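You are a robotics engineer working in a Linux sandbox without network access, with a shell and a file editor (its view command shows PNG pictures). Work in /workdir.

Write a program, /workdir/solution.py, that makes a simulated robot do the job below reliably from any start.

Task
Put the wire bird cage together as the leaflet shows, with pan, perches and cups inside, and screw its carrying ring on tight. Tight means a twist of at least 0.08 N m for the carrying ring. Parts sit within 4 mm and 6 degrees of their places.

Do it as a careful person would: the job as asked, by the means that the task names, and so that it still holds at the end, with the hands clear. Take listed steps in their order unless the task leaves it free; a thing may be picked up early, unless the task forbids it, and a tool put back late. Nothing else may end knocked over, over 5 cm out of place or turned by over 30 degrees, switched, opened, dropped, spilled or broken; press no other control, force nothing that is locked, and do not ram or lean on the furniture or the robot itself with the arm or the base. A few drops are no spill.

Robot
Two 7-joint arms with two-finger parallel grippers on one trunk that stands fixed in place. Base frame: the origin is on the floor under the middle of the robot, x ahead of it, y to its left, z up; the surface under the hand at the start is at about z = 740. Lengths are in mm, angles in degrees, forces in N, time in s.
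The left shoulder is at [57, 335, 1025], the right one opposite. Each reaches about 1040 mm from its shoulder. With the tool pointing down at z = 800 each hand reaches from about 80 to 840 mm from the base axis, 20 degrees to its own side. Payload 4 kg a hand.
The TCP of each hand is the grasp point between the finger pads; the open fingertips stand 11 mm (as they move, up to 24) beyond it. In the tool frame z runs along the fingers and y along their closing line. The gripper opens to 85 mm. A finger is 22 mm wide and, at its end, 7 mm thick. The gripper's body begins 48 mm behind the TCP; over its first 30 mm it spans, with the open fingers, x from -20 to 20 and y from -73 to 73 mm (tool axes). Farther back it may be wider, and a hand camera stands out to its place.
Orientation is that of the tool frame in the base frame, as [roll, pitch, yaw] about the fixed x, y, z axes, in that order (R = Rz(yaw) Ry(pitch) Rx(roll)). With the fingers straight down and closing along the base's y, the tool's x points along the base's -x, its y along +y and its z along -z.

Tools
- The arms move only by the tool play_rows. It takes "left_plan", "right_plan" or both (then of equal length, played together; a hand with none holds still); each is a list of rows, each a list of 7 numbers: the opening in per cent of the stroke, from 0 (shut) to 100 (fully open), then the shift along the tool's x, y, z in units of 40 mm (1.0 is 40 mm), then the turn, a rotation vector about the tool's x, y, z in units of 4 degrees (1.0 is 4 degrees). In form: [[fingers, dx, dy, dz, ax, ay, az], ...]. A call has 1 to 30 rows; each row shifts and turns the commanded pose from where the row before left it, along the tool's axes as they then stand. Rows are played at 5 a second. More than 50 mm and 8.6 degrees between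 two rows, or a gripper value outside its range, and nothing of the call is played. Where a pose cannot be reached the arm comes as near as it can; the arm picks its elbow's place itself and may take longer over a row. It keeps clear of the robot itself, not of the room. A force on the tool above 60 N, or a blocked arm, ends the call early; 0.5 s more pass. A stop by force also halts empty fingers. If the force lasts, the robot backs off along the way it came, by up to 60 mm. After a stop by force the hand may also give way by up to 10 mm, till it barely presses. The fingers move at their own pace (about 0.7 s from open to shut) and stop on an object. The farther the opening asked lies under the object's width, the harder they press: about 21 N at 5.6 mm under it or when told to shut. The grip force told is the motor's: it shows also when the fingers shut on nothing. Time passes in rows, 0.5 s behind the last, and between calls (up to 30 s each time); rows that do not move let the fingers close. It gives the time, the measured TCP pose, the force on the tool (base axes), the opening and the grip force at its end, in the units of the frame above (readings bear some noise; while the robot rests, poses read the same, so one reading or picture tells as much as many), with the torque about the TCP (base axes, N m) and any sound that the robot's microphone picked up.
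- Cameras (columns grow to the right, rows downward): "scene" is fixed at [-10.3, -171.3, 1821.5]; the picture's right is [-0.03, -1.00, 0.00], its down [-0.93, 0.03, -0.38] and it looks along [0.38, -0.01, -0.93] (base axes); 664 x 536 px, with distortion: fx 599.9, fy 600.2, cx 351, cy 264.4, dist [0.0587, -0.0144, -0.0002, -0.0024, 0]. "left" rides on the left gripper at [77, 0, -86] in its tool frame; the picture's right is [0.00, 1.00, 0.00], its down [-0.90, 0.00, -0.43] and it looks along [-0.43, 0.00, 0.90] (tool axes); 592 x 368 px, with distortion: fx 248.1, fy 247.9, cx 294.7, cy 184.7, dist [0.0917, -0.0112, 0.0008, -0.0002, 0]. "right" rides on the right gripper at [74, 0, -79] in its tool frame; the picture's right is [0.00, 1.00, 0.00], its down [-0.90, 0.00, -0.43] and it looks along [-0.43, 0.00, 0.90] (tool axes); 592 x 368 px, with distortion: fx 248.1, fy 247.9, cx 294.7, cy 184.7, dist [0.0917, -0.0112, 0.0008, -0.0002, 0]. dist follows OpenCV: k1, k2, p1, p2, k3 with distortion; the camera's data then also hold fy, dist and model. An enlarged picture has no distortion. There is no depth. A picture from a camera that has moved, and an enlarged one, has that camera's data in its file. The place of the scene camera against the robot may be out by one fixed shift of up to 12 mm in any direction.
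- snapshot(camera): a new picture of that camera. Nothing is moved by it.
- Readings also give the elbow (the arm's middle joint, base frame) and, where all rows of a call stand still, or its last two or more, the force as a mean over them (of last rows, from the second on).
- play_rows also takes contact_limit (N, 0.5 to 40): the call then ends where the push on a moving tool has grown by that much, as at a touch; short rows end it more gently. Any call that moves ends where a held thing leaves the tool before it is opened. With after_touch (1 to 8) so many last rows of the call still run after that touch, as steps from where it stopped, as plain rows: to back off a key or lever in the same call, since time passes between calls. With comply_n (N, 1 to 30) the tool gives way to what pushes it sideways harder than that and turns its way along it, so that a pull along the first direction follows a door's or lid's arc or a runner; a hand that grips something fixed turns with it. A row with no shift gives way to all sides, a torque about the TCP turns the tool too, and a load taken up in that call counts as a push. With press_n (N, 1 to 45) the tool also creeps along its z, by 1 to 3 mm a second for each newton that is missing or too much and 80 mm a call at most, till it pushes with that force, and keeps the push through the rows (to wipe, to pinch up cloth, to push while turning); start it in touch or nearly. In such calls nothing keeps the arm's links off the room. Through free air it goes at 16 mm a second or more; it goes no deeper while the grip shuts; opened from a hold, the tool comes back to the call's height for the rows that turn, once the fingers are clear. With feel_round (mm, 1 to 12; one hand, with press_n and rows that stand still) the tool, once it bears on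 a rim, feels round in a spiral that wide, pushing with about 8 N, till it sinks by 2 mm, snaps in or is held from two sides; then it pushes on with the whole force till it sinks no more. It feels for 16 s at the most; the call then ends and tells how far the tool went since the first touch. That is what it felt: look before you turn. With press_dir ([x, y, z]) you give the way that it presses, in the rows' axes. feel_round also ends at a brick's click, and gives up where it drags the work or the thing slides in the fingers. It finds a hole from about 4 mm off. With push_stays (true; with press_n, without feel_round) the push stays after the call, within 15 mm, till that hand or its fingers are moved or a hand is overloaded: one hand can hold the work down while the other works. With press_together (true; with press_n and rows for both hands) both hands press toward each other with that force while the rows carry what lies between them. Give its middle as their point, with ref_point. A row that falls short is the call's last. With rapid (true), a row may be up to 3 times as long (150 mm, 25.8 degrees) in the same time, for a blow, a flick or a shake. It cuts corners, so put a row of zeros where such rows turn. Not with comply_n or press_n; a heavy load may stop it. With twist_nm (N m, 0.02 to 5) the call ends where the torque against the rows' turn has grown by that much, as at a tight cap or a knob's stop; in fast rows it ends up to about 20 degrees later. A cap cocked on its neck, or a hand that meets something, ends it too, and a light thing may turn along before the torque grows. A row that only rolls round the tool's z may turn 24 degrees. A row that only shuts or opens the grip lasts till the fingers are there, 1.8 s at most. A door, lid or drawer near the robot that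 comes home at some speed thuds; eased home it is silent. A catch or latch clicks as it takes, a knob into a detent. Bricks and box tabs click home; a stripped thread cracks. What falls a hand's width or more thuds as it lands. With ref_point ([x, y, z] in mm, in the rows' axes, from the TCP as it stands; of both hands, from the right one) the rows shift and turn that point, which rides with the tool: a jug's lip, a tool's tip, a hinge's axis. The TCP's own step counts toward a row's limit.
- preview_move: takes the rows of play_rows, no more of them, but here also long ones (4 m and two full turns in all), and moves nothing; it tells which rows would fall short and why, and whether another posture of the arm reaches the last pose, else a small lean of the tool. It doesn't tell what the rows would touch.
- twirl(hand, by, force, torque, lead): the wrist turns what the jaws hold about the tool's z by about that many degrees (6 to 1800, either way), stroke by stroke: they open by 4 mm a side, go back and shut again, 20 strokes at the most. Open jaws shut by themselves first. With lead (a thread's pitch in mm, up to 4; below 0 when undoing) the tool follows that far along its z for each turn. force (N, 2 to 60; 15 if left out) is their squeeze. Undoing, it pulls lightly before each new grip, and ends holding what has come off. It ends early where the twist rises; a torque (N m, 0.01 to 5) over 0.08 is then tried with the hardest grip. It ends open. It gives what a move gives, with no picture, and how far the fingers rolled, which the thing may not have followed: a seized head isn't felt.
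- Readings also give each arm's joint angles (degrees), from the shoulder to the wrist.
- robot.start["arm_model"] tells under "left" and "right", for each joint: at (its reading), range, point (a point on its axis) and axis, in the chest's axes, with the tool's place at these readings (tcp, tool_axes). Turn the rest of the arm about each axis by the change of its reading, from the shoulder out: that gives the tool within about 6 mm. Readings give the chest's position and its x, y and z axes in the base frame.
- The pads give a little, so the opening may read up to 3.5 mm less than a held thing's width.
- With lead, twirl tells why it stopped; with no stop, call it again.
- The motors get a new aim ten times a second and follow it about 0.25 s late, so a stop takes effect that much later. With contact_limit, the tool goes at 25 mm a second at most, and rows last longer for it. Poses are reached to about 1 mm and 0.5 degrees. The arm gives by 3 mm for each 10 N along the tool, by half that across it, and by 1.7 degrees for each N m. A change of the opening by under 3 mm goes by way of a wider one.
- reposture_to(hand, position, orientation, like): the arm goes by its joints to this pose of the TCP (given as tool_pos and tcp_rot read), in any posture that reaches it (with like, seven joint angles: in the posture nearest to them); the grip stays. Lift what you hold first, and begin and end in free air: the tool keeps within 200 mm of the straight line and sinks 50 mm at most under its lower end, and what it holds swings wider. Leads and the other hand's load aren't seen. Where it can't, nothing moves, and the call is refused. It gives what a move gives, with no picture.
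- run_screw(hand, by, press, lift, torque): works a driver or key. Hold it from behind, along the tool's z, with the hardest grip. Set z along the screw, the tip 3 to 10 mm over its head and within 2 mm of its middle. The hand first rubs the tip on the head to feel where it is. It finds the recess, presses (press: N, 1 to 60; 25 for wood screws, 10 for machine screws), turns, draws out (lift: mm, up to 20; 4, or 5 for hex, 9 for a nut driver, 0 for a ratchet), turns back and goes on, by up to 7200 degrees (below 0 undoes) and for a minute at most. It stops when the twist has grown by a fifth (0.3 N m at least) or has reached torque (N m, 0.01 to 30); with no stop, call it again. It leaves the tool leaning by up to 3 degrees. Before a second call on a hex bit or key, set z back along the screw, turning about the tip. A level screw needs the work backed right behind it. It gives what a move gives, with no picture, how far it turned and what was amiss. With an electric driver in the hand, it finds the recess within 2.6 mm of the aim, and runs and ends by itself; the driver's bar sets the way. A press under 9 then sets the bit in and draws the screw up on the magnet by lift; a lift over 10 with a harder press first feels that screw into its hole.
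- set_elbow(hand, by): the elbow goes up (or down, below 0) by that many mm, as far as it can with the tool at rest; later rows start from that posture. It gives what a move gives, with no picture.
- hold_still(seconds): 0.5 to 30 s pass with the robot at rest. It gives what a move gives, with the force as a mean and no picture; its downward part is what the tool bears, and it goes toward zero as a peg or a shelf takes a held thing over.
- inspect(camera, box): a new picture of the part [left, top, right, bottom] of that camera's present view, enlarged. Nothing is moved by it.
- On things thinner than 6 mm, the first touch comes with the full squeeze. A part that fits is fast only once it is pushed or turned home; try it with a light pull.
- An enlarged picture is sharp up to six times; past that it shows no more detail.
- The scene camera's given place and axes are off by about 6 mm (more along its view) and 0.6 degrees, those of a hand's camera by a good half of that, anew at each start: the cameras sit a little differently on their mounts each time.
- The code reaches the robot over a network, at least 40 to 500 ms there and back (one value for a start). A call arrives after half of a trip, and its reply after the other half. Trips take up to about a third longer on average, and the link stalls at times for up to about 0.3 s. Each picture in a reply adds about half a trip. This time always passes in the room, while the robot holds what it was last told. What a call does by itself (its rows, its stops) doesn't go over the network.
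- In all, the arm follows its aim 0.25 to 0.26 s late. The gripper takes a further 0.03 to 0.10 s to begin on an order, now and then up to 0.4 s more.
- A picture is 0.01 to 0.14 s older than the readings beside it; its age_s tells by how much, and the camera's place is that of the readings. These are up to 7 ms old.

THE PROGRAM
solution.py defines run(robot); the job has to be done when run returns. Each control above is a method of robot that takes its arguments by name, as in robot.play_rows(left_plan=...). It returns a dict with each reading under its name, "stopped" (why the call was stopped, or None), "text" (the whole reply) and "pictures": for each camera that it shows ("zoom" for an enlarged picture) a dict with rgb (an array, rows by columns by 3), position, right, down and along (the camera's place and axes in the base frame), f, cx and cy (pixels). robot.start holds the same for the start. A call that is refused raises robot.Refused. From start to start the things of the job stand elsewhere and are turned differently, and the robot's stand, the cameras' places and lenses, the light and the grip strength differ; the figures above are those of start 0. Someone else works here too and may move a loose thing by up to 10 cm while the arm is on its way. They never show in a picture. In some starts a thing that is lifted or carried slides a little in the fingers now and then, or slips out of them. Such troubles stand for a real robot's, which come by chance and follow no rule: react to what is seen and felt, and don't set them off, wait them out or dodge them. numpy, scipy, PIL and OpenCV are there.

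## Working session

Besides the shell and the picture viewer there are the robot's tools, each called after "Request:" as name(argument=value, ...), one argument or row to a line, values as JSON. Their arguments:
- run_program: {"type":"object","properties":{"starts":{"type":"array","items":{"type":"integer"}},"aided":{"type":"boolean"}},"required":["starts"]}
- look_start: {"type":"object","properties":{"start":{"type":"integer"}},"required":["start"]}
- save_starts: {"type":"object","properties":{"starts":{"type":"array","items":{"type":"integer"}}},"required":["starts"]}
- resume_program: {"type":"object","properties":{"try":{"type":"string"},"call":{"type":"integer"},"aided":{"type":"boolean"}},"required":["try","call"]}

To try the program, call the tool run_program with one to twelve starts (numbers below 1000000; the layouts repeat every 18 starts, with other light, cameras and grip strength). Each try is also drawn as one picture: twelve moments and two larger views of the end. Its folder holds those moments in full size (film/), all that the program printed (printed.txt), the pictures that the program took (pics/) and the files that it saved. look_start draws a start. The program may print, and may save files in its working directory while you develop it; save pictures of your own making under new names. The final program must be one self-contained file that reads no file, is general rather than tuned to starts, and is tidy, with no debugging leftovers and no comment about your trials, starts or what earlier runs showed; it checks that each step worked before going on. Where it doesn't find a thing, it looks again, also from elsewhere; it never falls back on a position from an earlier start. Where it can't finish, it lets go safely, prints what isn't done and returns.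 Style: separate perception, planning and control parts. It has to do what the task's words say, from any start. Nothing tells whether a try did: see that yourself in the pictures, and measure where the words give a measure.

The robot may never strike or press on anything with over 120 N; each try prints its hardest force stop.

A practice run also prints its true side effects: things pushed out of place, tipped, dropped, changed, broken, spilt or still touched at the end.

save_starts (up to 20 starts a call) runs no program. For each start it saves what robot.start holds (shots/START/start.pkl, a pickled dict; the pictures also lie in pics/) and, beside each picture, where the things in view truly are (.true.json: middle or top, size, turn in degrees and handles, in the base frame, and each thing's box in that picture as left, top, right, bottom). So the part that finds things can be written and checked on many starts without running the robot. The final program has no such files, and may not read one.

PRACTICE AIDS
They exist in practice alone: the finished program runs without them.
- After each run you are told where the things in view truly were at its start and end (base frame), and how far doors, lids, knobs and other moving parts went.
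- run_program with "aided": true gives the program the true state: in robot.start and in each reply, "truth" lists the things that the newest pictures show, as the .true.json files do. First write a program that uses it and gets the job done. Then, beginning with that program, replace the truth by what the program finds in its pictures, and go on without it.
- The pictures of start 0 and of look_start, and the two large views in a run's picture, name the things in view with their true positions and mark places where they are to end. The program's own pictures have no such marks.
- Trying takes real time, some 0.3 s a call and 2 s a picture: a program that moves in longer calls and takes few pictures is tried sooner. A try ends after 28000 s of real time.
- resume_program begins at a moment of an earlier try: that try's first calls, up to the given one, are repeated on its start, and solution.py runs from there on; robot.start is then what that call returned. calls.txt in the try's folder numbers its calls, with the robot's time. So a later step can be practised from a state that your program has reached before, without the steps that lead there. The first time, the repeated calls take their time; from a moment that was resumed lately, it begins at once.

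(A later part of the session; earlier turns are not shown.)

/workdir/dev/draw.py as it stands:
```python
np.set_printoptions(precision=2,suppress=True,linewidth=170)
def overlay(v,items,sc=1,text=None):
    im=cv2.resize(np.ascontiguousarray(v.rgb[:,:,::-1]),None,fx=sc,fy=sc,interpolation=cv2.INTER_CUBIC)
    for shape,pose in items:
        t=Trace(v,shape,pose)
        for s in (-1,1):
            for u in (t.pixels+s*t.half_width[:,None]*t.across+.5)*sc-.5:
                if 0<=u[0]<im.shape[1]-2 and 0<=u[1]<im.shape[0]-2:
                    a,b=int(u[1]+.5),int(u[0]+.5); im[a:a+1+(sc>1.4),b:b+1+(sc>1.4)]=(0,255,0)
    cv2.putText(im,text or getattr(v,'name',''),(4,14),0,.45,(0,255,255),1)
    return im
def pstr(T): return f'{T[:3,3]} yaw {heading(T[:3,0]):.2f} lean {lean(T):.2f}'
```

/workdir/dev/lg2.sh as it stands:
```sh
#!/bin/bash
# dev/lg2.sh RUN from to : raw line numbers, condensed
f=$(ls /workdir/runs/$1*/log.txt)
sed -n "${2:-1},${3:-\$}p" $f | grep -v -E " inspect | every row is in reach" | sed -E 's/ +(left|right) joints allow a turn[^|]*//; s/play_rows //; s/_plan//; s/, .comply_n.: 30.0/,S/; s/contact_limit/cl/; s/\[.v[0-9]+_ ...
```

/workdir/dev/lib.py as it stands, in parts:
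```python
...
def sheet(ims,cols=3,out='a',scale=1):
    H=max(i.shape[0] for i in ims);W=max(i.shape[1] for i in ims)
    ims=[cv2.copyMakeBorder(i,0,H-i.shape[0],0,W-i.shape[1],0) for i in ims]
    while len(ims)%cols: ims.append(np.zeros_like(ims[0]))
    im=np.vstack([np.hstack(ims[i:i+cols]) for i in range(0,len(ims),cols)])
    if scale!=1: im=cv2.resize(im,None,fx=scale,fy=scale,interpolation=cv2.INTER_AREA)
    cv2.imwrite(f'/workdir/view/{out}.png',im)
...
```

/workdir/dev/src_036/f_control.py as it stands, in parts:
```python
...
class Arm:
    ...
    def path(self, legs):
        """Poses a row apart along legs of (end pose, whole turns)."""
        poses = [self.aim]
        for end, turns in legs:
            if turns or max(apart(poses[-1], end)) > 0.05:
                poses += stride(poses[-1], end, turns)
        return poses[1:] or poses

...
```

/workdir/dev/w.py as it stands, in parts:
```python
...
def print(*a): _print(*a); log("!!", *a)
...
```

```bash
cd /workdir && cat dev/mont.py; F=runs/036_start129/fits; python3 -c "
from PIL import Image
import glob
for n in ['054','055','075','076','077']:
    f=glob.glob('$F/'+n+'*.jpg')[0]; print(f, Image.open(f).size)"; sed -n 20,60p dev/lib.py
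```

```text
import sys,glob,numpy as np,cv2,os
# usage: mont.py out cols scale rot files...
out,cols,scale,rot=sys.argv[1],int(sys.argv[2]),float(sys.argv[3]),int(sys.argv[4])
ims=[]
for f in sys.argv[5:]:
    im=cv2.imread(f)
    if rot: im=im[::-1,::-1].copy()
    im=cv2.resize(im,None,fx=scale,fy=scale,interpolation=cv2.INTER_CUBIC if scale>1 else cv2.INTER_AREA)
    cv2.putText(im,os.path.basename(f)[:-4],(4,im.shape[0]-6),0,0.45,(0,255,255),1)
    ims.append(im)
H=max(i.shape[0] for i in ims);W=max(i.shape[1] for i in ims)
ims=[cv2.copyMakeBorder(i,0,H-i.shape[0],0,W-i.shape[1],0) for i in ims]
while len(ims)%cols: ims.append(np.zeros_like(ims[0]))
cv2.imwrite(out,np.vstack([np.hstack(ims[i:i+cols]) for i in range(0,len(ims),cols)]))
runs/036_start129/fits/054_LONG_WALL.jpg (592, 373)
runs/036_start129/fits/055_LONG_WALL.jpg (592, 373)
runs/036_start129/fits/075_LONG_WALL.jpg (2368, 373)
runs/036_start129/fits/076_BASE.jpg (2368, 373)
runs/036_start129/fits/077_LONG_WALL.jpg (592, 373)
    d=pickle.load(open(glob.glob(f'/workdir/runs/{run}*/views/{name}.pkl')[0],'rb'))
    v=View(dict(rgb=cv2.imdecode(d['png'],1),f=d['f'],cx=d['cx'],cy=d['cy']),d['pose'],[(p,hand_shape({41:85,0:2}.get(g,g) if run.startswith('015') else g)) for p,g in d['hands']]); v.name=name; v.tool=d['tool']; return v
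def load_fit(run,n):
    d=pickle.load(open(glob.glob(f'/workdir/runs/{run}*/fits/{n:03d}.pkl')[0],'rb'))
    d['views']=[load_view(run,v) for v in d['views']]; d['name']=d['shape']; d['shape']=globals()[d['shape']]
    d['others']=[(p,globals()[k]) for p,k in d['others'] if k in globals()]; return d
def fk_points(start,side,J):
    m=start['arm_model'][side]; T=frame(np.array(start['chest axes']).T,start['chest position']); pts=[]
    for a,j,p,ax in zip(m['at'],J,m['point'],m['axis']):
        pts.append(carry(T,p)); T=T@shift(*p)@turn(unit(ax),j-a)@shift(*-np.array(p))
    return pts+[carry(T,m['tcp'])]
```

```bash
cd /workdir && python3 - <<'PYEOF'
import sys; sys.path.insert(0,'dev')
from lib import *
im=cv2.imread('runs/036_start129/fits/075_LONG_WALL.jpg')
ims=[im[:,592*i:592*(i+1)] for i in range(4)]
ims+= [cv2.imread('runs/036_start129/fits/077_LONG_WALL.jpg'), cv2.imread('runs/036_start129/fits/055_LONG_WALL.jpg')]
sheet([i[::-1,::-1].copy() for i in ims],2,'a',1.3)
PYEOF
```

```text
(no output)
```

View /workdir/view/a.png

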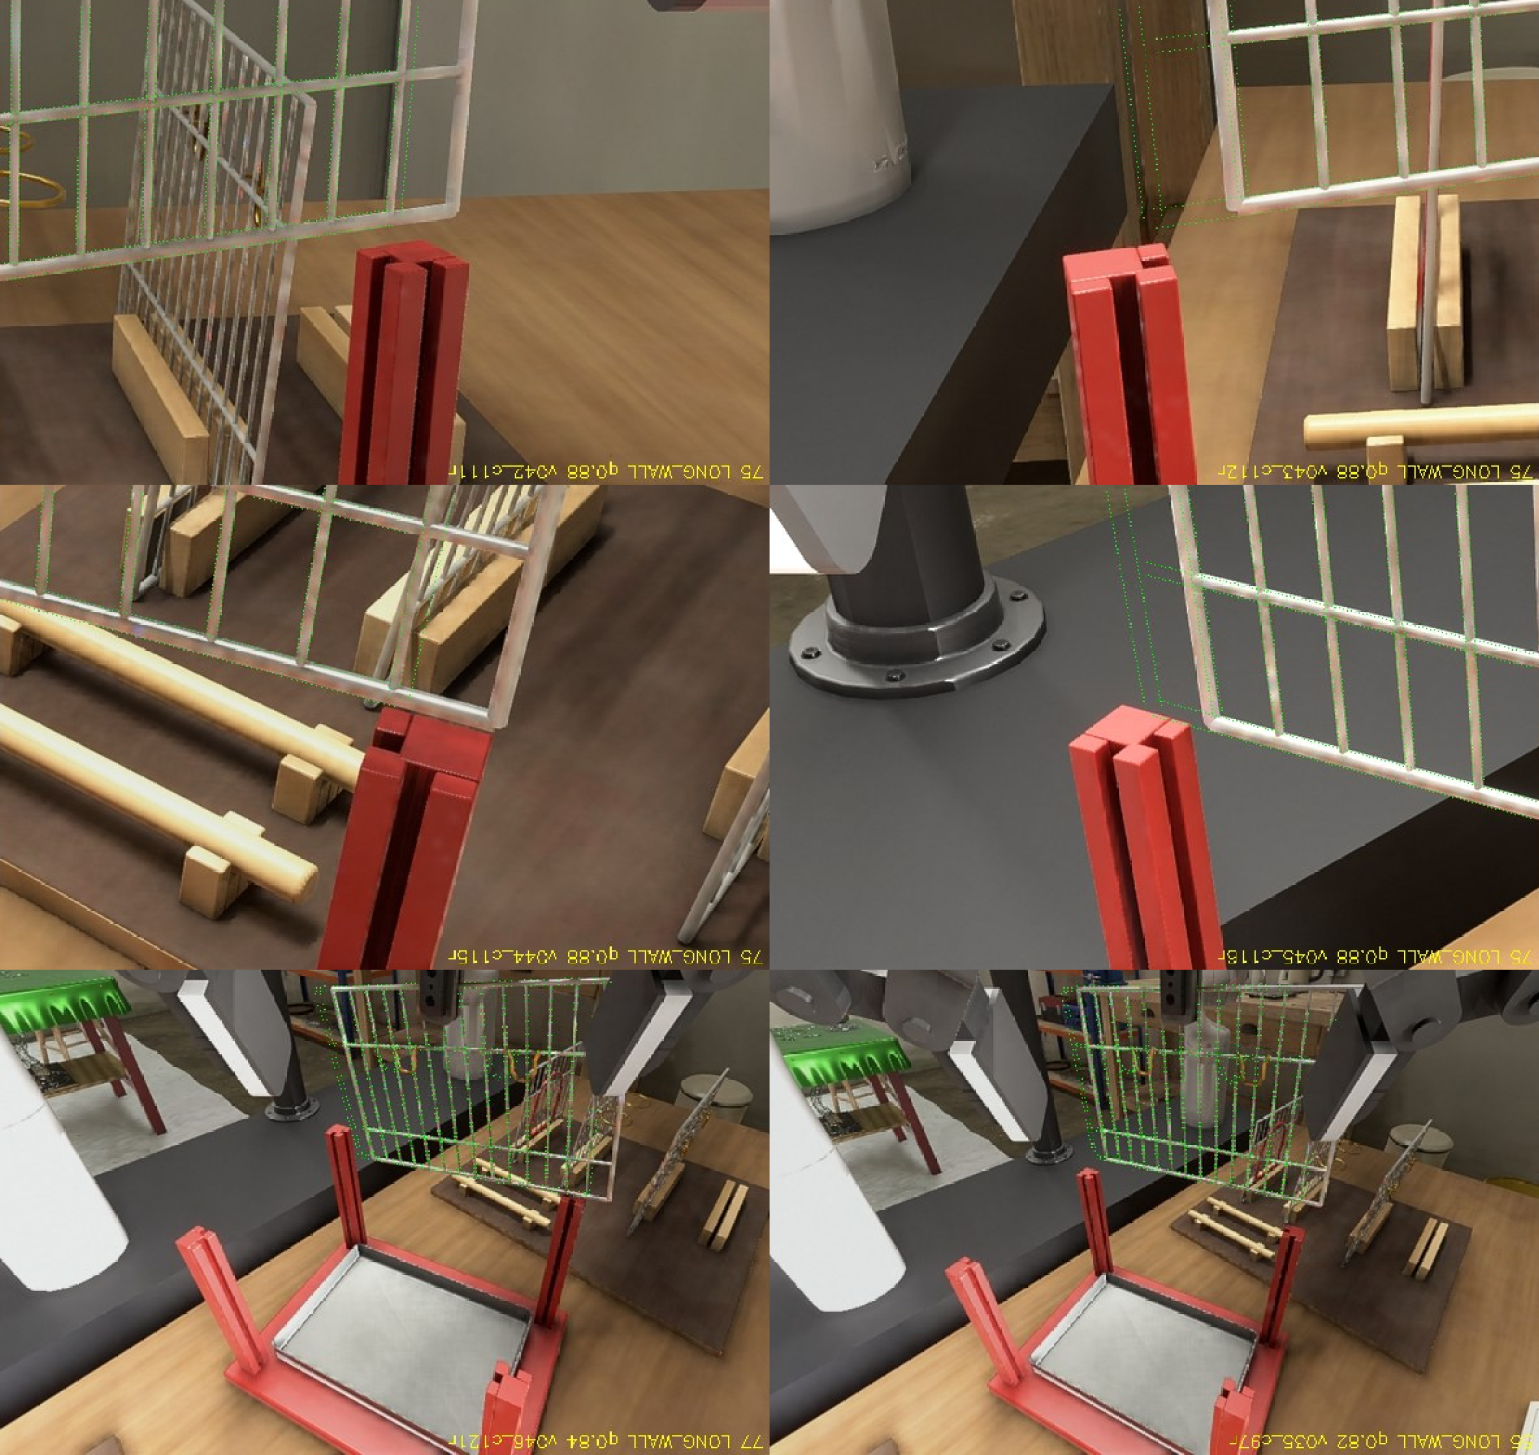

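```bash
cd /workdir && W=210 dev/lg2.sh 036_start129 434 650 | grep -v "^  fit 1[0-9][0-9] BASE" | head -150
```

```text
!! Setback: the long wall does not go in.
>> recover cpu 77
228 408.7 {left: 5,S}  l [380.0, -101.4, 1076.8] [-179.2, -32.6, -164.7] F[0.0, -0.6, -0.3] gap 2.5
>> put_down  cpu 77
230 414.1 {left: 19}  l [561.3, 176.8, 926.2] [173.1, -46.5, -84.4] F[0.3, 0.2, -0.8] gap 2.5
231 415.7 set_elbow {hand: left, by: 27.06697317097496}  l [562.0, 177.2, 927.0] [173.1, -46.5, -84.4] F[-0.2, 0.6, -0.8] gap 2.5  
232 416.8 {left: 2,S}  l [563.0, 175.4, 912.9] [173.1, -46.4, -84.5] F[-0.1, -0.4, 2.6] gap 2.5
233 417.8 {left: 1,S}  l [562.9, 175.3, 912.8] [173.3, -46.4, -84.6] F[0.4, -2.8, 7.2] gap 2.5
!! Setback: the left hand has met something.
>> recover cpu 78
234 419.5 {left: 5,S}  l [562.9, 177.6, 954.4] [173.2, -46.5, -84.4] F[0.3, 0.4, -0.8] gap 2.5
>> put_down  cpu 78
236 421.1 {left: 3}  l [561.4, 176.6, 928.1] [173.6, -46.9, -84.8] F[0.1, 0.4, 0.2] gap 2.5
237 422.2 {left: 2,S}  l [562.5, 176.9, 912.9] [173.5, -46.8, -84.7] F[0.1, -0.6, 2.3] gap 2.5
238 423.1 {left: 1,S}  l [562.7, 176.8, 912.7] [173.5, -46.7, -84.8] F[-0.8, -0.7, 5.8] gap 2.5
239 424.1 {left: 1,S}  l [562.0, 176.3, 912.4] [173.8, -46.8, -85.0] F[0.4, -2.3, 9.3] gap 2.5
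!! Setback: the left hand has met something.
>> recover cpu 78
240 425.8 {left: 5,S}  l [561.9, 178.3, 952.7] [173.6, -46.9, -84.8] F[-0.5, 0.7, -0.5] gap 2.5
>> put_down  cpu 78
242 427.4 {left: 3}  l [561.4, 176.2, 927.6] [173.2, -46.5, -84.6] F[-0.2, 0.2, -0.6] gap 2.5
243 428.5 {left: 2,S}  l [562.6, 176.7, 912.0] [173.4, -46.4, -84.7] F[0.2, 0.0, 1.2] gap 2.5
244 429.5 {left: 7,S, cl: 2.5}  l [562.6, 177.0, 911.5] [173.2, -46.3, -84.5] F[0.3, 0.9, 0.0] gap 2.5 STOP r2 touch
245 446.9 {left: 3, press_n: 4, feel_round: 4}  l [563.2, 172.5, 906.6] [173.7, -46.5, -81.2] F[1.5, -0.8, 3.1] gap 2.5| the left tool went since the first touch: [0.6, -3.6, -4.8]
246 448.4 {left: 4, press_n: 2.5}  l [562.7, 172.9, 906.5] [173.4, -46.4, -80.9] F[0.0, 1.3, -0.8] gap 2.5
247 449.5 {left: 1}  l [562.8, 172.9, 906.6] [173.4, -46.4, -80.8] F[0.2, 0.4, 0.5] gap 27.9
248 451.2 {left: 5,S}  l [563.1, 216.7, 946.5] [173.4, -46.4, -80.8] F[-0.8, 0.1, -0.3] gap 27.9
>> choose  cpu 78
## plan long wall left grip 0 cost 0.49 from [555.21 151.73 750.51] yaw -85.01 lean 7.80 to [ 0. 70. 14.] yaw 180.00 lean 0.00
>> pick cpu 78
250 457.8 {left: 26}  l [515.3, 170.9, 954.9] [-175.4, 6.3, 94.8] F[-0.6, -0.5, 0.0] gap 27.9
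  fit 133 LONG_WALL q=0.38 n=600 [560.86 149.78 749.97] yaw -88.09 lean 9.01 moved [ 2.36  5.51 -0.35 -0.89 -0.85 -3.14] c251l
!! Setback: the long wall is not where it was.
>> recover cpu 79
>> find long wall cpu 79
253 461.0 {left: 6}  l [555.5, 279.3, 996.5] [-180.0, 6.8, 95.8] F[0.8, -1.1, -0.2] gap 85.2
256 465.0 {left: 12}  l [641.0, 190.4, 1010.9] [-179.9, -1.2, 23.7] F[-0.2, 0.3, 0.3] gap 85.2
  fit 134 LONG_WALL q=0.24 n=1200 [554.6  149.99 751.33] yaw -85.03 lean 7.40 moved [ 1.76 -0.81  0.57  0.08  0.44  0.02] c254l
  fit 135 LONG_WALL q=0.27 n=1200 [552.99 163.15 749.35] yaw -85.35 lean 6.96 moved [-0.07 -0.42 -0.66 -0.03  0.59 -0.27] c254l
  fit 136 LONG_WALL q=0.26 n=1200 [551.93 176.67 748.37] yaw -85.36 lean 7.08 moved [-0.28  0.02  0.28 -0.07 -0.1  -0.02] c254l
  fit 137 LONG_WALL q=0.24 n=1200 [553.77 149.83 750.28] yaw -85.39 lean 7.02 moved [ 0.05 -0.28 -0.32 -0.03 -0.05 -0.04] c254l
  fit 138 ? q=0.20 n=60 [553.32 163.25 749.31] yaw -85.36 lean 6.99 moved [-0.08  0.35 -0.   -0.04 -0.01 -0.01] c254l
  fit 139 ? q=0.33 n=60 [553.9  163.42 749.35] yaw 94.61 lean 7.04 moved [ 0.2  -0.93  0.1   0.1   0.02 -0.04] c254l
>> search long wall    cpu 82
>> examine long wall  cpu 84
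259 472.8 {left: 11}  l [636.9, 280.0, 976.9] [-179.8, 6.7, 83.7] F[1.2, -0.4, -0.2] gap 85.2
262 476.6 {left: 11}  l [522.7, 261.4, 962.7] [179.9, 14.4, 143.8] F[0.6, -0.2, 0.3] gap 85.2
  fit 140 LONG_WALL q=0.79 n=1200 [687.56 188.45 747.78] yaw 93.79 lean 77.39 moved [-2.82  7.7   4.39  8.17  2.99 -0.6 ] c260l
  fit 141 LONG_WALL q=0.73 n=1200 [689.61 191.24 751.78] yaw 94.55 lean 78.88 moved [-0.93  3.07  1.91  6.65  2.84 -1.52] c260l
  fit 142 LONG_WALL q=0.45 n=1200 [543.54 162.06 756.1 ] yaw -75.77 lean 88.19 moved [-1.99 -3.52 -2.45 -2.64  1.94 -0.89] c260l
  fit 143 LONG_WALL q=0.57 n=1200 [559.85 155.94 760.59] yaw 97.59 lean 97.55 moved [ 4.19  9.89  0.73  7.63 -3.59 -2.26] c260l
  fit 144 LONG_WALL q=0.60 n=1200 [561.31 171.05 761.66] yaw 97.22 lean 97.84 moved [ 3.18 10.99  1.07  7.89 -2.36 -2.01] c260l
  fit 145 LONG_WALL q=0.73 n=1200 [688.16 174.18 746.05] yaw 93.54 lean 76.74 moved [-0.96  1.73 -0.03  0.65  0.31  0.22] c260l
  fit 146 LONG_WALL q=0.74 n=1200 [686.49 200.85 746.07] yaw 93.54 lean 76.74 moved [-0.88  1.75 -0.15  0.65  0.31  0.23] c260l
  fit 147 ? q=0.55 n=69 [687.31 189.01 747.17] yaw 93.72 lean 77.46 moved [ 0.57  0.64  0.07 -0.07  0.08 -0.01] c260l
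  fit 148 ? q=0.49 n=71 [687.3  188.06 748.14] yaw -86.18 lean 77.37 moved [ 0.38  0.29  0.35 -0.03  0.02 -0.01] c260l
>> choose  cpu 88
## plan long wall left grip 4 cost 0.43 from [483.94 175.4  751.79] yaw -89.28 lean 4.34 to [ 0. 70. 14.] yaw 180.00 lean 0.00
>> pick cpu 89
265 488.2 {left: 30}  l [553.9, 177.9, 949.9] [175.9, 0.3, -83.1] F[0.0, 0.0, -0.5] gap 28.1
266 489.4 {left: 2}  l [554.2, 175.5, 949.9] [175.7, 0.1, -89.1] F[0.0, 1.0, -0.4] gap 28.1
  fit 149 LONG_WALL q=0.80 n=600 [484.33 175.62 752.32] yaw -89.19 lean 4.40 moved [-0.21  0.35  0.55 -0.06  0.06  0.09] c267l
268 491.6 {left: 5,S}  l [498.5, 175.4, 922.9] [175.8, 0.1, -89.1] F[-0.4, -1.0, -0.6] gap 28.1
269 493.5 {left: 5,S, cl: 4}  l [494.5, 175.5, 895.0] [175.6, 0.1, -89.1] F[-0.3, 0.5, 0.5] gap 28.1
270 494.8 {left: 1}  l [494.6, 175.2, 895.1] [175.7, 0.1, -89.1] F[-0.1, 0.9, 0.4] gap 2.7
271 496.5 {left: 5,S}  l [494.9, 175.5, 939.9] [175.6, 0.1, -89.1] F[-0.5, 0.4, -0.7] gap 2.7
>> set_in cpu 89
273 501.0 {left: 15}  l [375.5, -101.8, 1061.9] [179.7, -0.4, -164.1] F[-0.4, -0.1, -0.8] gap 2.7
275 504.3 {right: 9}  r [478.0, -222.4, 1045.4] [-180.0, 29.6, -48.2] F[0.1, -0.1, 0.7] gap 85.3
  fit 150 LONG_WALL q=0.92 n=600 [ 374.91 -102.52  918.09] yaw -164.10 lean 0.62 moved [ 0.06  0.47 -0.96 -0.07 -0.17  0.08] c276r
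277 506.1 {left: 2,S}  l [378.1, -101.0, 1048.8] [179.7, -0.4, -164.1] F[-0.2, 0.2, -1.0] gap 2.7
281 509.9 {right: 9}  r [352.2, -318.1, 1010.4] [179.9, 44.7, -96.6] F[0.4, -0.6, -0.5] gap 85.3
  fit 152 LONG_WALL q=0.99 n=1740 [ 377.42 -101.17  903.89] yaw -164.15 lean 0.56 moved [-0.06 -0.55 -0.6  -0.    0.08 -0.05] c278r
>> lower cpu 92
284 513.4 {left: 4,S, cl: 3}  l [378.3, -100.9, 1029.8] [179.7, -0.5, -164.1] F[0.4, -0.8, -0.6] gap 2.7
285 515.5 {left: 7,S}  l [377.9, -100.8, 922.7] [-180.0, -0.2, -164.1] F[-2.2, 0.5, 0.3] gap 2.7
286 517.1 {left: 4,S, cl: 6}  l [378.2, -100.9, 902.7] [-179.9, -0.2, -164.1] F[0.5, 0.3, -1.1] gap 2.7
287 519.0 {left: 6, press_n: 4}  l [378.0, -100.9, 900.1] [-179.9, 0.1, -164.1] F[-1.2, 0.7, 4.5] gap 2.7
## landed [-1.77  0.21 -0.13 -0.1   0.05 -0.06] [-1.2  0.7  4.5]
288 519.9 {left: 1,S}  l [378.0, -100.9, 900.1] [-179.9, 0.0, -164.2] F[-1.2, 0.5, 1.9] gap 2.7
289 521.0 {left: 1}  l [378.2, -101.2, 899.4] [179.7, -0.2, -164.2] F[-0.3, 0.5, 0.6] gap 22.9
290 522.8 {left: 5,S}  l [378.9, -100.6, 957.9] [179.9, -0.1, -164.1] F[0.4, 0.1, 0.2] gap 22.9
>> check cpu 92
  fit 155 LONG_WALL q=0.94 n=600 [ 378.08 -101.59  755.66] yaw -164.57 lean 0.13 moved [-0.83 -0.32  0.04 -0.06  0.05 -0.33] c291r
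## check long wall 0.94 [-0.83 -0.32  0.04 -0.06  0.05 -0.33]
## DONE call 291 t 522.8 real 952
>> choose  cpu 93
## plan long wall left grip H7 cost 2.30 from [687.56 188.45 747.78] yaw 93.79 lean 77.39 to [ 380.   -200.    981.18] yaw 150.00 lean 0.00
>> pick cpu 94
293 530.9 {left: 24}  l [626.8, 185.1, 837.8] [180.0, 13.1, 3.8] F[0.3, -1.1, -0.2] gap 32.9
  fit 156 LONG_WALL q=0.85 n=600 [687.63 187.96 746.33] yaw 93.56 lean 76.76 moved [-0.5   1.41 -0.36  0.63  0.29  0.19] c294l
295 533.0 {left: 4,S}  l [620.6, 183.3, 808.9] [-180.0, 13.1, 3.7] F[-0.1, -0.2, -0.3] gap 32.9
296 534.9 {left: 5,S, cl: 4}  l [613.5, 183.9, 781.4] [-180.0, 13.1, 3.7] F[-0.5, 0.4, -0.4] gap 32.9
297 536.0 {left: 1}  l [613.5, 183.8, 781.6] [-180.0, 13.1, 3.7] F[-0.8, -0.1, -0.4] gap 28.3
298 537.7 {left: 5,S}  l [613.9, 184.2, 827.3] [-180.0, 13.0, 3.7] F[0.2, 0.0, -0.8] gap 28.3
>> hand_over cpu 95
300 542.7 {left: 18}  l [387.7, -185.3, 1060.0] [-110.9, 89.4, 129.1] F[0.9, 0.3, -1.5] gap 28.3
  fit 157 LONG_WALL q=0.82 n=600 [ 378.71 -200.49  979.59] yaw 149.79 lean 0.29 moved [ 0.04  0.42 -0.04  0.13  0.11 -0.29] c301l
>> pick cpu 95
303 550.4 {right: 30}  r [351.5, -256.4, 1167.0] [177.5, -3.3, 128.0] F[-0.5, -0.2, -0.1] gap 28.2
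304 551.9 {right: 4}  r [351.8, -250.4, 1181.5] [-179.8, -0.5, 149.8] F[0.9, -0.4, 1.4] gap 28.2
  fit 158 LONG_WALL q=0.74 n=600 [ 377.85 -202.57  981.29] yaw 150.00 lean 0.33 moved [ 0.03  2.41  1.33 -0.06 -0.06  0.31] c305r
  fit 159 LONG_WALL q=0.73 n=600 [ 377.91 -202.47  981.8 ] yaw 150.06 lean 0.36 moved [ 0.03  2.29  1.84 -0.17 -0.04  0.37] c305r
  fit 160 LONG_WALL q=0.48 n=600 [ 376.57 -204.45  980.79] yaw 150.54 lean 7.59 moved [  0.25 -12.01   1.07  -4.4   -0.3    0.86] c305r
  fit 161 LONG_WALL q=0.86 n=458 [ 392.91 -177.14  982.03] yaw 150.33 lean 16.43 moved [ -0.17 -10.33  -1.34  -4.4   -0.01   0.71] c305r
  fit 162 LONG_WALL q=0.74 n=600 [ 377.93 -202.48  981.82] yaw 150.07 lean 0.34 moved [ 0.04 -3.7   1.89 -0.16 -0.04  0.38] c305r
  fit 163 LONG_WALL q=0.77 n=600 [ 377.77 -202.53  972.64] yaw 150.09 lean 0.33 moved [  0.17 -21.78  -5.17 -12.09  -0.07   0.35] c305r
  fit 164 LONG_WALL q=0.87 n=515 [ 381.62 -196.63  979.88] yaw 150.17 lean 12.14 moved [-0.27  6.28  0.03 -0.11 -0.02  0.54] c305r
306 555.3 {right: 5,S}  r [364.3, -227.7, 1147.0] [168.2, -0.1, 149.8] F[-0.4, 0.3, -0.4] gap 28.2
307 557.2 {right: 5,S, cl: 4}  r [367.1, -224.0, 1125.9] [168.1, -0.1, 149.9] F[-0.7, -0.5, 1.4] gap 28.2 STOP r5 touch
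!! Setback: the long wall cannot be got at.
>> recover cpu 97
308 559.0 {right: 5,S}  r [366.5, -224.3, 1165.3] [168.2, -0.1, 149.9] F[-0.1, -0.2, 0.0] gap 28.2
>> hand_over cpu 97
310 560.8 {left: 4}  l [395.3, -173.6, 1053.6] [-3.9, 78.3, -124.2] F[-0.2, 0.4, -0.6] gap 28.3
  fit 165 LONG_WALL q=0.41 n=600 [ 380.45 -198.02  978.43] yaw 149.70 lean 0.90 moved [ 0.26 -0.76  0.92  0.67 -0.21 -0.25] c311l
  fit 166 LONG_WALL q=0.79 n=600 [ 377.92 -202.39  978.65] yaw 149.49 lean 11.68 moved [ 0.26  4.29  1.16 11.84 -0.07 -0.45] c311l
  fit 167 LONG_WALL q=0.81 n=600 [ 377.96 -202.44  978.64] yaw 149.42 lean 11.81 moved [  0.12 -12.31  -1.14  -0.03  -0.01  -0.58] c311l
  fit 168 LONG_WALL q=0.57 n=600 [ 379.03 -200.24  982.44] yaw 149.99 lean 8.88 moved [ 0.48 16.91 10.04 21.01 -0.38  0.1 ] c311l
  fit 169 LONG_WALL q=0.40 n=600 [ 380.73 -197.55  978.96] yaw 150.08 lean 2.67 moved [ 0.23 -7.18  0.22 -2.33 -0.39  0.12] c311l
  fit 170 LONG_WALL q=0.41 n=600 [ 368.21 -219.03  988.71] yaw 150.05 lean 12.20 moved [0.34 2.58 4.78 0.36 0.01 0.06] c311l
  fit 171 LONG_WALL q=0.38 n=600 [ 382.21 -194.33  978.6 ] yaw 150.51 lean 6.89 moved [ 0.64  5.68  2.44  5.42 -0.93  0.47] c311l
>> pick cpu 99
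313 568.8 {right: 25}  r [358.0, -205.8, 1185.2] [167.8, -14.1, -27.6] F[0.4, 0.1, 0.0] gap 28.2
  fit 172 LONG_WALL q=0.76 n=600 [ 375.61 -204.13  981.61] yaw 149.63 lean 11.94 moved [ 1.39  3.23  2.51  0.21 -0.31  0.27] c314r
  fit 173 LONG_WALL q=0.78 n=600 [ 375.53 -204.34  981.39] yaw 149.61 lean 12.07 moved [ 1.35  3.41  2.25  0.34 -0.28  0.25] c314r
  fit 174 LONG_WALL q=0.80 n=584 [ 374.46 -205.7   972.83] yaw 149.57 lean 12.00 moved [  1.58 -14.81  -5.83 -11.74  -0.37   0.21] c314r
  fit 175 LONG_WALL q=0.81 n=371 [ 389.58 -183.13  975.58] yaw 149.73 lean 2.53 moved [-0.07 -5.9  -0.72 -2.16 -0.03  0.36] c314r
  fit 176 LONG_WALL q=0.76 n=600 [ 375.48 -204.38  981.35] yaw 149.60 lean 12.11 moved [ 1.39 -2.55  2.21  0.38 -0.3   0.24] c314r
  fit 177 LONG_WALL q=0.79 n=587 [ 374.48 -205.7   972.77] yaw 149.55 lean 11.99 moved [  1.59 -20.71  -4.61 -11.74  -0.35   0.18] c314r
  fit 178 LONG_WALL q=0.82 n=374 [ 389.59 -183.19  976.53] yaw 149.73 lean 2.52 moved [ -0.07 -11.72  -1.01  -2.15  -0.05   0.36] c314r
315 571.9 {right: 5,S}  r [387.1, -170.0, 1148.0] [167.8, -14.2, -27.0] F[-0.5, -0.9, -0.3] gap 28.2
316 573.7 {right: 5,S, cl: 4}  r [390.2, -178.1, 1120.7] [167.8, -14.2, -27.1] F[0.3, 0.7, 1.6] gap 28.2
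317 575.0 {right: 1}  r [390.0, -178.3, 1121.7] [167.8, -14.2, -27.1] F[-0.1, 0.2, 0.7] gap 2.8
318 576.3 {left: 1}  l [395.3, -173.8, 1053.4] [-3.8, 78.4, -124.1] F[-0.1, -0.3, -0.5] gap 33.6
319 578.1 {left: 5,S}  l [425.3, -123.1, 1042.3] [-4.0, 78.4, -124.2] F[0.2, 0.6, -0.5] gap 33.6
>> set_in cpu 100
321 585.2 {right: 26}  r [418.3, -236.3, 1062.3] [-179.9, -15.2, -164.1] F[0.6, -0.1, 0.0] gap 2.8
323 588.9 {left: 12}  l [472.2, -76.8, 1060.7] [-180.0, 29.3, 72.1] F[0.2, -0.1, 0.6] gap 85.2
  fit 179 LONG_WALL q=0.77 n=600 [ 415.71 -237.84  918.87] yaw 15.99 lean 0.20 moved [-0.47 -0.57 -0.62 -0.19  0.23 -0.01] c324l
  fit 180 LONG_WALL q=0.78 n=600 [ 415.7  -237.93  918.89] yaw 15.99 lean 0.25 moved [-0.51 -0.66 -0.6  -0.24  0.25 -0.  ] c324l
  fit 181 LONG_WALL q=0.78 n=600 [ 415.87 -237.    918.94] yaw 16.14 lean 0.08 moved [-26.95   0.17   1.99   0.05  12.13   0.1 ] c324l
  fit 182 LONG_WALL q=0.78 n=600 [ 415.82 -236.94  915.97] yaw 16.18 lean 0.02 moved [ 27.31   0.3   -0.36   0.02 -11.8    0.23] c324l
  fit 183 LONG_WALL q=0.83 n=600 [ 415.62 -238.53  909.09] yaw 15.90 lean 0.40 moved [ 0.81 -1.19 -4.62 -0.38  0.29 -0.09] c324l
  fit 184 LONG_WALL q=0.75 n=600 [ 415.57 -238.41  915.96] yaw 15.89 lean 0.40 moved [-25.48  -1.09   4.54  -0.39  12.33  -0.11] c324l
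  fit 185 LONG_WALL q=0.77 n=600 [ 415.67 -237.78  906.39] yaw 16.05 lean 0.26 moved [ 29.25  -0.45  -3.83  -0.22 -11.7    0.08] c324l
325 591.6 {right: 2,S}  r [419.1, -232.7, 1048.8] [-179.8, -15.3, -164.0] F[-0.6, -0.3, 1.1] gap 2.8
329 600.0 {left: 30}  l [352.8, -85.0, 1046.9] [-154.5, 3.6, -148.2] F[-0.3, 0.5, 0.4] gap 85.2
330 603.6 {left: 14}  l [303.2, -145.7, 1042.9] [179.6, 29.2, 143.8] F[0.0, -0.2, -0.6] gap 85.2
  fit 187 LONG_WALL q=0.81 n=1765 [ 415.89 -235.56  903.85] yaw 15.99 lean 0.81 moved [-1.38 -0.76 -1.42 -0.61 -0.03 -0.  ] c326l
```

```bash
cd /workdir && cat src/c_fitting.py src/d_spotting.py
```

```text
# ----------------------------------------------------------------------------
# Perception: fitting a shape's outline to pictures
# ----------------------------------------------------------------------------

class View:
    """A picture without distortion and the frame of its camera (x right, y down, z ahead).

    `screens` are the (pose, shape) pairs of the hands, which hide what lies behind them.
    """

    def __init__(self, picture, pose, screens=()):
        self.rgb, self.focal = picture["rgb"], picture["f"]
        self.centre = np.array([picture["cx"], picture["cy"]]) - 0.5
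        self.size = np.array(self.rgb.shape[1::-1])
        self.pose, self.eye, self.screens = pose, pose[:3, 3], list(screens)

    @cached_property
    def smooth(self):
        return cv2.GaussianBlur(self.rgb.astype(np.float32), (0, 0), 0.8)

    def project(self, points):
        """Pixels and depths of points."""
        local = carry(inverse(self.pose), points)
        depth = np.maximum(local[..., 2], 1e-3)
        return local[..., :2] / depth[..., None] * self.focal + self.centre, depth

    def ray(self, pixels):
        flat = (np.asarray(pixels, float) - self.centre) / self.focal
        return unit(np.concatenate([flat, np.ones_like(flat[..., :1])], -1) @ self.pose[:3, :3].T)

    def at_height(self, pixels, height):
        ray = self.ray(pixels)
        return self.eye + ray * (height - self.eye[2]) / np.minimum(ray[..., 2:], -1e-3)

    def shows(self, points, others=()):
        """Which points are inside the picture and hidden neither by a hand nor by `others`."""
        pixels, depth = self.project(points)
        seen = (depth > 30) & np.all((pixels > 3) & (pixels < self.size - 4), axis=-1)
        for pose, shape in [*self.screens, *others]:
            back = inverse(pose)
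            seen[seen] = ~shape.hides(carry(back, points[seen]), carry(back, self.eye))
        return seen


class Trace:
    """The outline of a shape at a pose in one view, with the edge strength across it."""

    MOST_POINTS = 600

    def __init__(self, view, shape, pose, others=()):
        self.view = view
        eye = carry(inverse(pose), view.eye)
        spacing = np.clip(4 * np.linalg.norm(eye - shape.middle) / view.focal, 0.5, 5)
        points, tangents, radii = shape.outline(eye, spacing)
        pixels, depth = view.project(carry(pose, points))
        run = view.project(carry(pose, points + 0.2 * tangents))[0] - pixels
        broadside = np.linalg.norm(run, axis=1) * depth / view.focal > 0.04
        keep = np.flatnonzero(view.shows(carry(pose, points), others) & broadside)
        if len(keep) > self.MOST_POINTS:
            keep = keep[np.linspace(0, len(keep) - 1, self.MOST_POINTS).astype(int)]
        self.points, self.pixels, self.along = points[keep], pixels[keep], unit(run[keep])
        self.across = self.along[:, ::-1] * [1, -1]
        self.scale = view.focal / depth[keep]
        self.half_width = radii[keep] * self.scale
        self.trust, self.found = np.zeros(len(keep)), self.pixels

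    def __len__(self):
        return len(self.points)

    def strength(self, reach):
        """Edge strength (0 to 1) at whole-pixel offsets from -reach to reach across each point."""
        wire = np.where(self.half_width > 0, np.hypot(self.half_width, 0.8), 0)[:, None]

        def slope(offsets):
            rise = 0
            for along, side in itertools.product((-1.5, 0, 1.5), (-1, 1)):
                at = (self.pixels[:, None] + (offsets + 0.7 * side)[..., None] * self.across[:, None]
                      + along * self.along[:, None]).astype(np.float32)
                rise = rise + side * cv2.remap(self.view.smooth, at[..., 0], at[..., 1], cv2.INTER_LINEAR,
                                               borderMode=cv2.BORDER_REPLICATE)
            return np.linalg.norm(rise, axis=-1) / 3

        offsets = np.arange(-reach, reach + 1.0)
        value = slope(offsets - wire)
        if wire.any():
            value = np.sqrt(value * slope(offsets + wire))
        return value / (value + 25)

    def match(self, tolerance):
        """Finds the best edge within about `tolerance` mm of each point."""
        spread = np.maximum(tolerance * self.scale, 1.0)
        reach = int(np.ceil(2 * spread.max())) + 1
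        value = self.strength(reach)
        left, middle, right = value[:, :-2], value[:, 1:-1], value[:, 2:]
        offsets = np.arange(1 - reach, reach) + 0.5 * (right - left) / np.maximum(2 * middle - left - right, 1e-6)
        peak = (middle >= left) & (middle > right) & (middle > 0.2)
        merit = np.where(peak, middle * np.exp(-0.5 * np.minimum((offsets / spread[:, None]) ** 2, 50)), 0)
        rows, best = np.arange(len(self)), merit.argmax(1)
        self.trust = np.where(merit[rows, best] > 0.02, middle[rows, best], 0)
        self.found = self.pixels + np.where(self.trust > 0, offsets[rows, best], 0)[:, None] * self.across

    def misfit(self, pose):
        """How far (px) each point lies from its matched edge at that pose."""
        return ((self.view.project(carry(pose, self.points))[0] - self.found) * self.across).sum(1)

    def on_edge(self, pose):
        """Which points lie on their edges, given that the camera's aim may be a tenth of a degree off."""
        sways = np.radians(list(itertools.product((0, -0.05, 0.05, -0.1, 0.1), repeat=2))) * self.view.focal
        close = (self.trust > 0) & (abs(self.misfit(pose) - sways @ self.across.T) < np.maximum(0.45 * self.scale, 0.9))
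        return close[close.sum(1).argmax()]

    def rates(self, pose):
        """Pixels across the outline for a small twist of the shape."""
        relative = inverse(self.view.pose) @ pose
        local = carry(relative, self.points)
        flat = local[:, :2] / local[:, 2:]
        pull = np.c_[self.across, -(self.across * flat).sum(1)] * self.view.focal / local[:, 2:] @ relative[:3, :3]
        return np.c_[pull, np.radians(np.cross(self.points, pull))]


@dataclass
class Fit:
    """Where a shape was found. `quality` is the share of its outline that lies on edges."""
    pose: np.ndarray
    quality: float = 0.0
    traces: list = field(default_factory=list)


def leeway(spread, about=SAME):
    """The twists by which a shape may be off: `spread` (three shifts, three turns) in its frame `about`."""
    axes = about[:3, :3]
    swing = np.radians(np.cross(about[:3, 3], axes.T).T)
    return np.block([[axes, swing], [np.zeros((3, 3)), axes]]) * np.maximum(spread, 1e-3)


def trace_all(views, shape, pose, others=()):
    traces = (Trace(view, shape, pose, others) for view in views)
    return [trace for trace in traces if len(trace) >= 8]


def search(traces, pose, play):
    """The pose with the strongest outline within the leeway `play` of the given one."""
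    random = np.random.default_rng(0)
    rates = [trace.rates(pose) @ play for trace in traces]
    reaches = [int(np.clip(2.5 * np.linalg.norm(rate, axis=1).max(), 4, 150)) for rate in rates]
    profiles = [trace.strength(reach).astype(np.float32) for trace, reach in zip(traces, reaches)]
    profiles = [profile - cv2.blur(profile, (41, 1)) * 0.7 for profile in profiles]
    in_mm = np.vstack([rate / trace.scale[:, None] for rate, trace in zip(rates, traces)])
    stiffness = in_mm.T @ in_mm / len(in_mm)
    tries = np.vstack([np.zeros(6), random.normal(size=(2000, 6))])
    for blur in np.geomspace(max(0.22 * np.sqrt(np.trace(stiffness)), 0.3), 0.2, 7):
        score = -0.003 * (tries ** 2).sum(1)
        for trace, rate, reach, profile in zip(traces, rates, reaches, profiles):
            soft = cv2.GaussianBlur(profile, (0, 1), max(blur * np.median(trace.scale), 0.5))
            rows = np.arange(0, len(trace), 2)
            columns = np.clip(np.rint(tries @ rate[rows].T).astype(int) + reach, 0, 2 * reach)
            score = score + soft[rows, columns].sum(1) * 2 / len(in_mm)
        best = tries[np.argsort(-score)[:80]]
        jitter = np.linalg.cholesky(np.linalg.inv(stiffness / blur ** 2 + 4 * np.eye(6)))
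        tries = np.vstack([best, np.repeat(best, 8, 0) + 0.6 * random.normal(size=(640, 6)) @ jitter.T])
    return pose @ from_twist(play @ best[0])


def adjust(traces, pose, guess, play, tolerance):
    """Robust least squares on matched traces, held loosely to the guess."""
    for softening in (2, 1, 1):
        normal, pull = np.eye(6), -np.linalg.solve(play, to_twist(inverse(guess) @ pose))
        for trace in traces:
            misfit, rate = trace.misfit(pose), trace.rates(pose) @ play
            outlying = misfit / np.maximum(0.5 * tolerance * trace.scale, 0.6) / softening
            weight = trace.trust / (0.25 + (0.15 * trace.scale) ** 2) / (1 + outlying ** 2) * min(1, 150 / len(trace))
            normal = normal + rate.T @ (rate * weight[:, None])
            pull = pull - rate.T @ (misfit * weight)
        pose = pose @ from_twist(play @ np.linalg.solve(normal, pull))
    return pose


def locate(views, shape, guess, play, others=()):
    """Finds a shape within the leeway `play` of a guess. `others` are (pose, shape) pairs that may hide it."""
    if shape in (CUP, PERCH):
        play = np.diag([1, 1, 1, 1, 1, 0.01]) @ play    # their spin does not show
    pose = guess
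    for share in (1, 0.3):
        traces = trace_all(views, shape, pose, others)
        if not traces:
            return Fit(guess)
        pose = search(traces, pose, play * share)
    for tolerance in (0.8, 0.5, 0.35):
        traces = trace_all(views, shape, pose, others)
        if not traces:
            return Fit(guess)
        for trace in traces:
            trace.match(tolerance)
        pose = adjust(traces, pose, guess, play, tolerance)
    return Fit(pose, np.concatenate([trace.on_edge(pose) for trace in traces]).mean(), traces)



# ----------------------------------------------------------------------------
# Perception: spotting a shape anywhere on the table
# ----------------------------------------------------------------------------

BEARINGS, STRETCHES = 8, 8
SIGHTLINES = unit([way for way in itertools.product(range(-2, 3), repeat=3) if max(map(abs, way)) == 2])
SMALL = 50.0    # things within this radius show as round spots
FLAT = 15.0     # things may lie on what is lower than this


@lru_cache(maxsize=None)
def sketch(shape, sightline, count=72):
    """Columns of `count` points of a shape's outline and then of their directions, as seen along a sightline."""
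    eye = shape.middle + 450 * SIGHTLINES[sightline]
    points, tangents, _ = shape.outline(eye, (shape.high - shape.low).max() / 100, roughly=True)
    keep = np.flatnonzero(abs(tangents @ SIGHTLINES[sightline]) < 0.95)
    keep = keep[np.linspace(0, len(keep) - 1, count).astype(int)]
    return np.vstack([points[keep], tangents[keep]]).T.astype(np.float32)


class EdgeMap:
    """The edges of a view by direction, without those of the hands and of the `known` (pose, shape) pairs."""

    def __init__(self, view, known, table):
        self.view, self.scale, self.levels = view, view.focal / (1.1 * (view.eye[2] - table)), {}
        across, down = (cv2.Sobel(view.smooth, -1, *order, scale=1 / 8) for order in ((1, 0), (0, 1)))
        doubled = ((across + 1j * down) ** 2).sum(-1)
        slope = np.sqrt(abs(doubled))
        strength = slope ** 2 / (slope ** 2 + (3 + 0.05 * cv2.blur(view.smooth.mean(-1), (25, 25))) ** 2)
        self.open = np.zeros(strength.shape, np.uint8)
        self.open[2:-2, 2:-2] = 1
        solids = [(pose, solid) for pose, shape in view.screens for solid in shape.boxes]
        solids += [(pose, solid) for pose, shape in known for solid in shape.bulk
                   if solid[1, 2] > FLAT or lean(pose) > 20]
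        for pose, (low, high) in solids:
            pixels, depth = view.project(carry(pose, list(itertools.product(*zip(low - 2, high + 2)))))
            if depth.min() > 5:
                cv2.fillConvexPoly(self.open, cv2.convexHull(pixels.astype(np.int32)), 0)
        self.planes = [self.open * strength * np.maximum(-np.cos(np.angle(doubled) - 2 * np.pi * k / BEARINGS), 0) ** 2
                       for k in range(BEARINGS)]

    def level(self, tolerance):
        """How much more than by chance there is an edge within `tolerance` mm of each pixel."""
        if tolerance not in self.levels:
            size, wide = 2 * round(tolerance * self.scale) + 1, (round((8 * tolerance + 20) * self.scale),) * 2
            share = cv2.blur(self.open.astype(np.float32), wide) + 1e-3
            near = (self.open * cv2.blur(cv2.dilate(plane.astype(np.float32), np.ones((size, size))), (3, 3))
                    for plane in self.planes)
            self.levels[tolerance] = np.array([self.open * (plane - cv2.blur(plane, wide) / share) for plane in near])
        return self.levels[tolerance]

    def roundness(self, points):
        """For each point, how well edges of all directions gather about it, and whether it is in view."""
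        pixels, _ = self.view.project(points)
        column, row = np.clip(pixels + 0.5, 0, self.view.size - 1).astype(int).T
        return np.array([np.sort(self.level(16)[:, row, column], axis=0)[:3].mean(0), self.open[row, column]])

    def tally(self, shape, poses, tolerance):
        """For each pose and stretch of the shape's outline, its support and the share of it that is in view."""
        view, result = self.view, np.zeros((2, len(poses), STRETCHES), np.float32)
        middles = poses[:, :3, :3] @ shape.middle + poses[:, :3, 3]
        pixels, depth = view.project(middles)
        border = 0.7 * shape.radius * self.scale
        inside = np.flatnonzero(np.all((pixels > -border) & (pixels < view.size + border), axis=1) & (depth > 100))
        outward = np.einsum("ni,nij->nj", view.eye - middles[inside], poses[inside, :3, :3])
        sightlines = (outward @ SIGHTLINES.T).argmax(1)
        for sightline in np.unique(sightlines):
            rows = inside[sightlines == sightline]
            relative = (inverse(view.pose) @ poses[rows]).astype(np.float32)
            points, tangents = np.split(relative[:, :3, :3] @ sketch(shape, sightline), 2, axis=2)
            points = points + relative[:, :3, 3:]
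            flat = points[:, :2] / np.maximum(points[:, 2:], 1)
            run = tangents[:, :2] - flat * tangents[:, 2:]
            bearing = np.rint(np.arctan2(run[:, 1], run[:, 0]) * (BEARINGS / np.pi)).astype(int) % BEARINGS
            column, row = (np.clip(flat[:, k] * view.focal + float(view.centre[k] + 0.5), 0, view.size[k] - 1)
                           .astype(int) for k in (0, 1))
            for total, values in zip(result, (self.level(tolerance)[bearing, row, column], self.open[row, column])):
                total[rows] = values.reshape(len(rows), STRETCHES, -1).mean(2)
        return result


def wall_rests(shape):
    """Flat on its back, or propped up by its fittings."""
    propped = np.degrees(np.arctan2(shape.high[1] - WIRE, shape.fittings.middle[2]))
    return [(LYING, 360), (turn(X, propped - 90), 360)]


# The ways in which a shape may be tipped on the table, each with the yaw after which it looks the same again.
RESTS = {BASE: [(SAME, 180)], ROOF: [(SAME, 180)], PAN: [(SAME, 180)], RACK: [(SAME, 360)],
         LEAFLET: [(turn(Z, -135), 90)], PERCH: [(LYING, 180)],
         CUP: [(SAME, 1), (turn(X, 65), 360), (LYING, 360)],
         RING: [(SAME, 180), (turn(X, 106), 360), (turn(Y, 79), 360)],
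         **{wall: wall_rests(wall) for wall in (LONG_WALL, RINGED_WALL, DOOR_WALL)}}


def lowest(shape, pose):
    """The height of a shape's lowest point."""
    return min([*(carry(pose, shape.lines[:, :3])[:, 2] - shape.lines[:, 6]), *carry(pose, shape.boxes)[..., 2].flat])


def resting(pose, aside, height, tilt, yaw):
    """The leeway of a thing that rests at about that pose."""
    return leeway((aside, aside, height, tilt, tilt, yaw), frame(pose[:3, :3].T))


def roughly(shape, pose):
    """The leeway of a thing whose place is known to a few mm."""
    tilt = 3 if lean(pose) > 20 else 2 if shape is ROOF or shape.fittings else 0.3
    return resting(pose, 3, 3, tilt, max(np.degrees(3 / shape.radius), 2))


def distinct(shape, poses, scores, spacing, count):
    """Indices of the best poses that put the shape's corners `spacing` apart."""
    order = np.argsort(-scores)[:200 * count]
    corners = poses[order, :3, :3] @ shape.corners.T + poses[order, :3, 3:]
    chosen, left = [], np.ones(len(order), bool)
    while left.any() and len(chosen) < count:
        best = left.argmax()
        chosen.append(order[best])
        left &= np.linalg.norm(corners - corners[best], axis=1).mean(1) > spacing
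    return chosen


def spot(views, shape, area, heights, known, count=1):
    """The likeliest poses of a shape that rests within an area (two corners) and between two heights."""
    maps = [EdgeMap(view, known, heights[0]) for view in views]
    step, random = np.clip(shape.radius / 9, 7, 22), np.random.default_rng(0)
    ways = np.array([turn(Z, yaw) @ shift(*-carry(tipped, shape.middle)[:2], -lowest(shape, tipped)) @ tipped
                     for tipped, period in RESTS[shape]
                     for yaw in np.arange(0, period, np.degrees(1.3 * step / shape.radius))], np.float32)

    def poses_of(tries):
        """From rows of x, y, z, more yaw and the number of a way of lying."""
        poses = ways[tries[:, 4].astype(int)]
        flat = (poses[:, 0] + 1j * poses[:, 1]) * np.exp(1j * tries[:, 3:4])
        poses[:, 0], poses[:, 1] = flat.real, flat.imag
        poses[:, :3, 3] += tries[:, :3]
        return poses

    def roundness(places):
        support, seen = sum(edges.roundness(places + 18 * Z) for edges in maps)
        return support / (seen + 0.5)

    def scores(tries, tolerance):
        poses = poses_of(tries)
        support, seen = sum(edges.tally(shape, poses, tolerance) for edges in maps)
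        stretches = support / (seen + 1.0)
        merit = stretches.mean(1) - 0.6 * stretches.std(1)
        return merit + 0.3 * roundness(tries[:, :3]) if shape.radius < SMALL else merit

    grid = np.meshgrid(*(np.arange(*ends, step) for ends in np.transpose(area)), np.mean(heights))
    places = np.stack(grid, -1).reshape(-1, 3)
    if shape.radius < SMALL:
        places = places[np.argsort(-roundness(places))[:600]]
    tries = np.array([(*place, 0, way) for place in places for way in range(len(ways))], np.float32)
    tries = tries[distinct(shape, poses_of(tries), scores(tries, 0.7 * step), 2 * step, 120)]
    for tolerance in step * np.repeat([0.45, 0.25, 0.12], 2):
        near = np.repeat(tries[:, None], 50, 1)
        near[:, 1:] += random.normal(size=near[:, 1:].shape) * tolerance * [1, 1, 1, 1 / shape.radius, 0]
        near[..., 2] = np.clip(near[..., 2], *heights)
        merit = scores(near.reshape(-1, 5), tolerance).reshape(len(tries), -1)
        tries = near[np.arange(len(near)), merit.argmax(1)]
        tries = tries[distinct(shape, poses_of(tries), merit.max(1), step, max(count, int(0.7 * len(tries))))]
    poses = poses_of(tries[:count]).astype(float)
    return [frame(Rotation.from_matrix(pose[:3, :3]).as_matrix(), pose[:3, 3]) for pose in poses]


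def recognise(views, shape, guesses, others):
    """The best fit of a shape near any of the guesses. A wall is also tried a bar further on and the other way round."""
    def near(guess):
        fit = locate(views, shape, guess, roughly(shape, guess), others)
        seen, whole = (1 + sum(map(len, traces)) for traces in (fit.traces, trace_all(views, shape, fit.pose)))
        fit.quality *= min(seen / whole / 0.85, 1)
        return fit

    fit = max(map(near, guesses), key=lambda fit: fit.quality)
    if shape.fittings:
        for way in (-BAR_PITCH, BAR_PITCH):
            while (further := near(fit.pose @ shift(way))).quality > fit.quality + 0.02:
                fit = further
        front, back = (locate(views, shape.fittings, fit.pose @ turn(Z, yaw), leeway([0.4] * 3 + [0.1] * 3), others)
                       for yaw in (0, 180))
        if back.quality > front.quality + 0.15:
            fit.pose = fit.pose @ turn(Z, 180)
        if max(front.quality, back.quality) < 0.4:
            fit.quality = 0
    return fit
```

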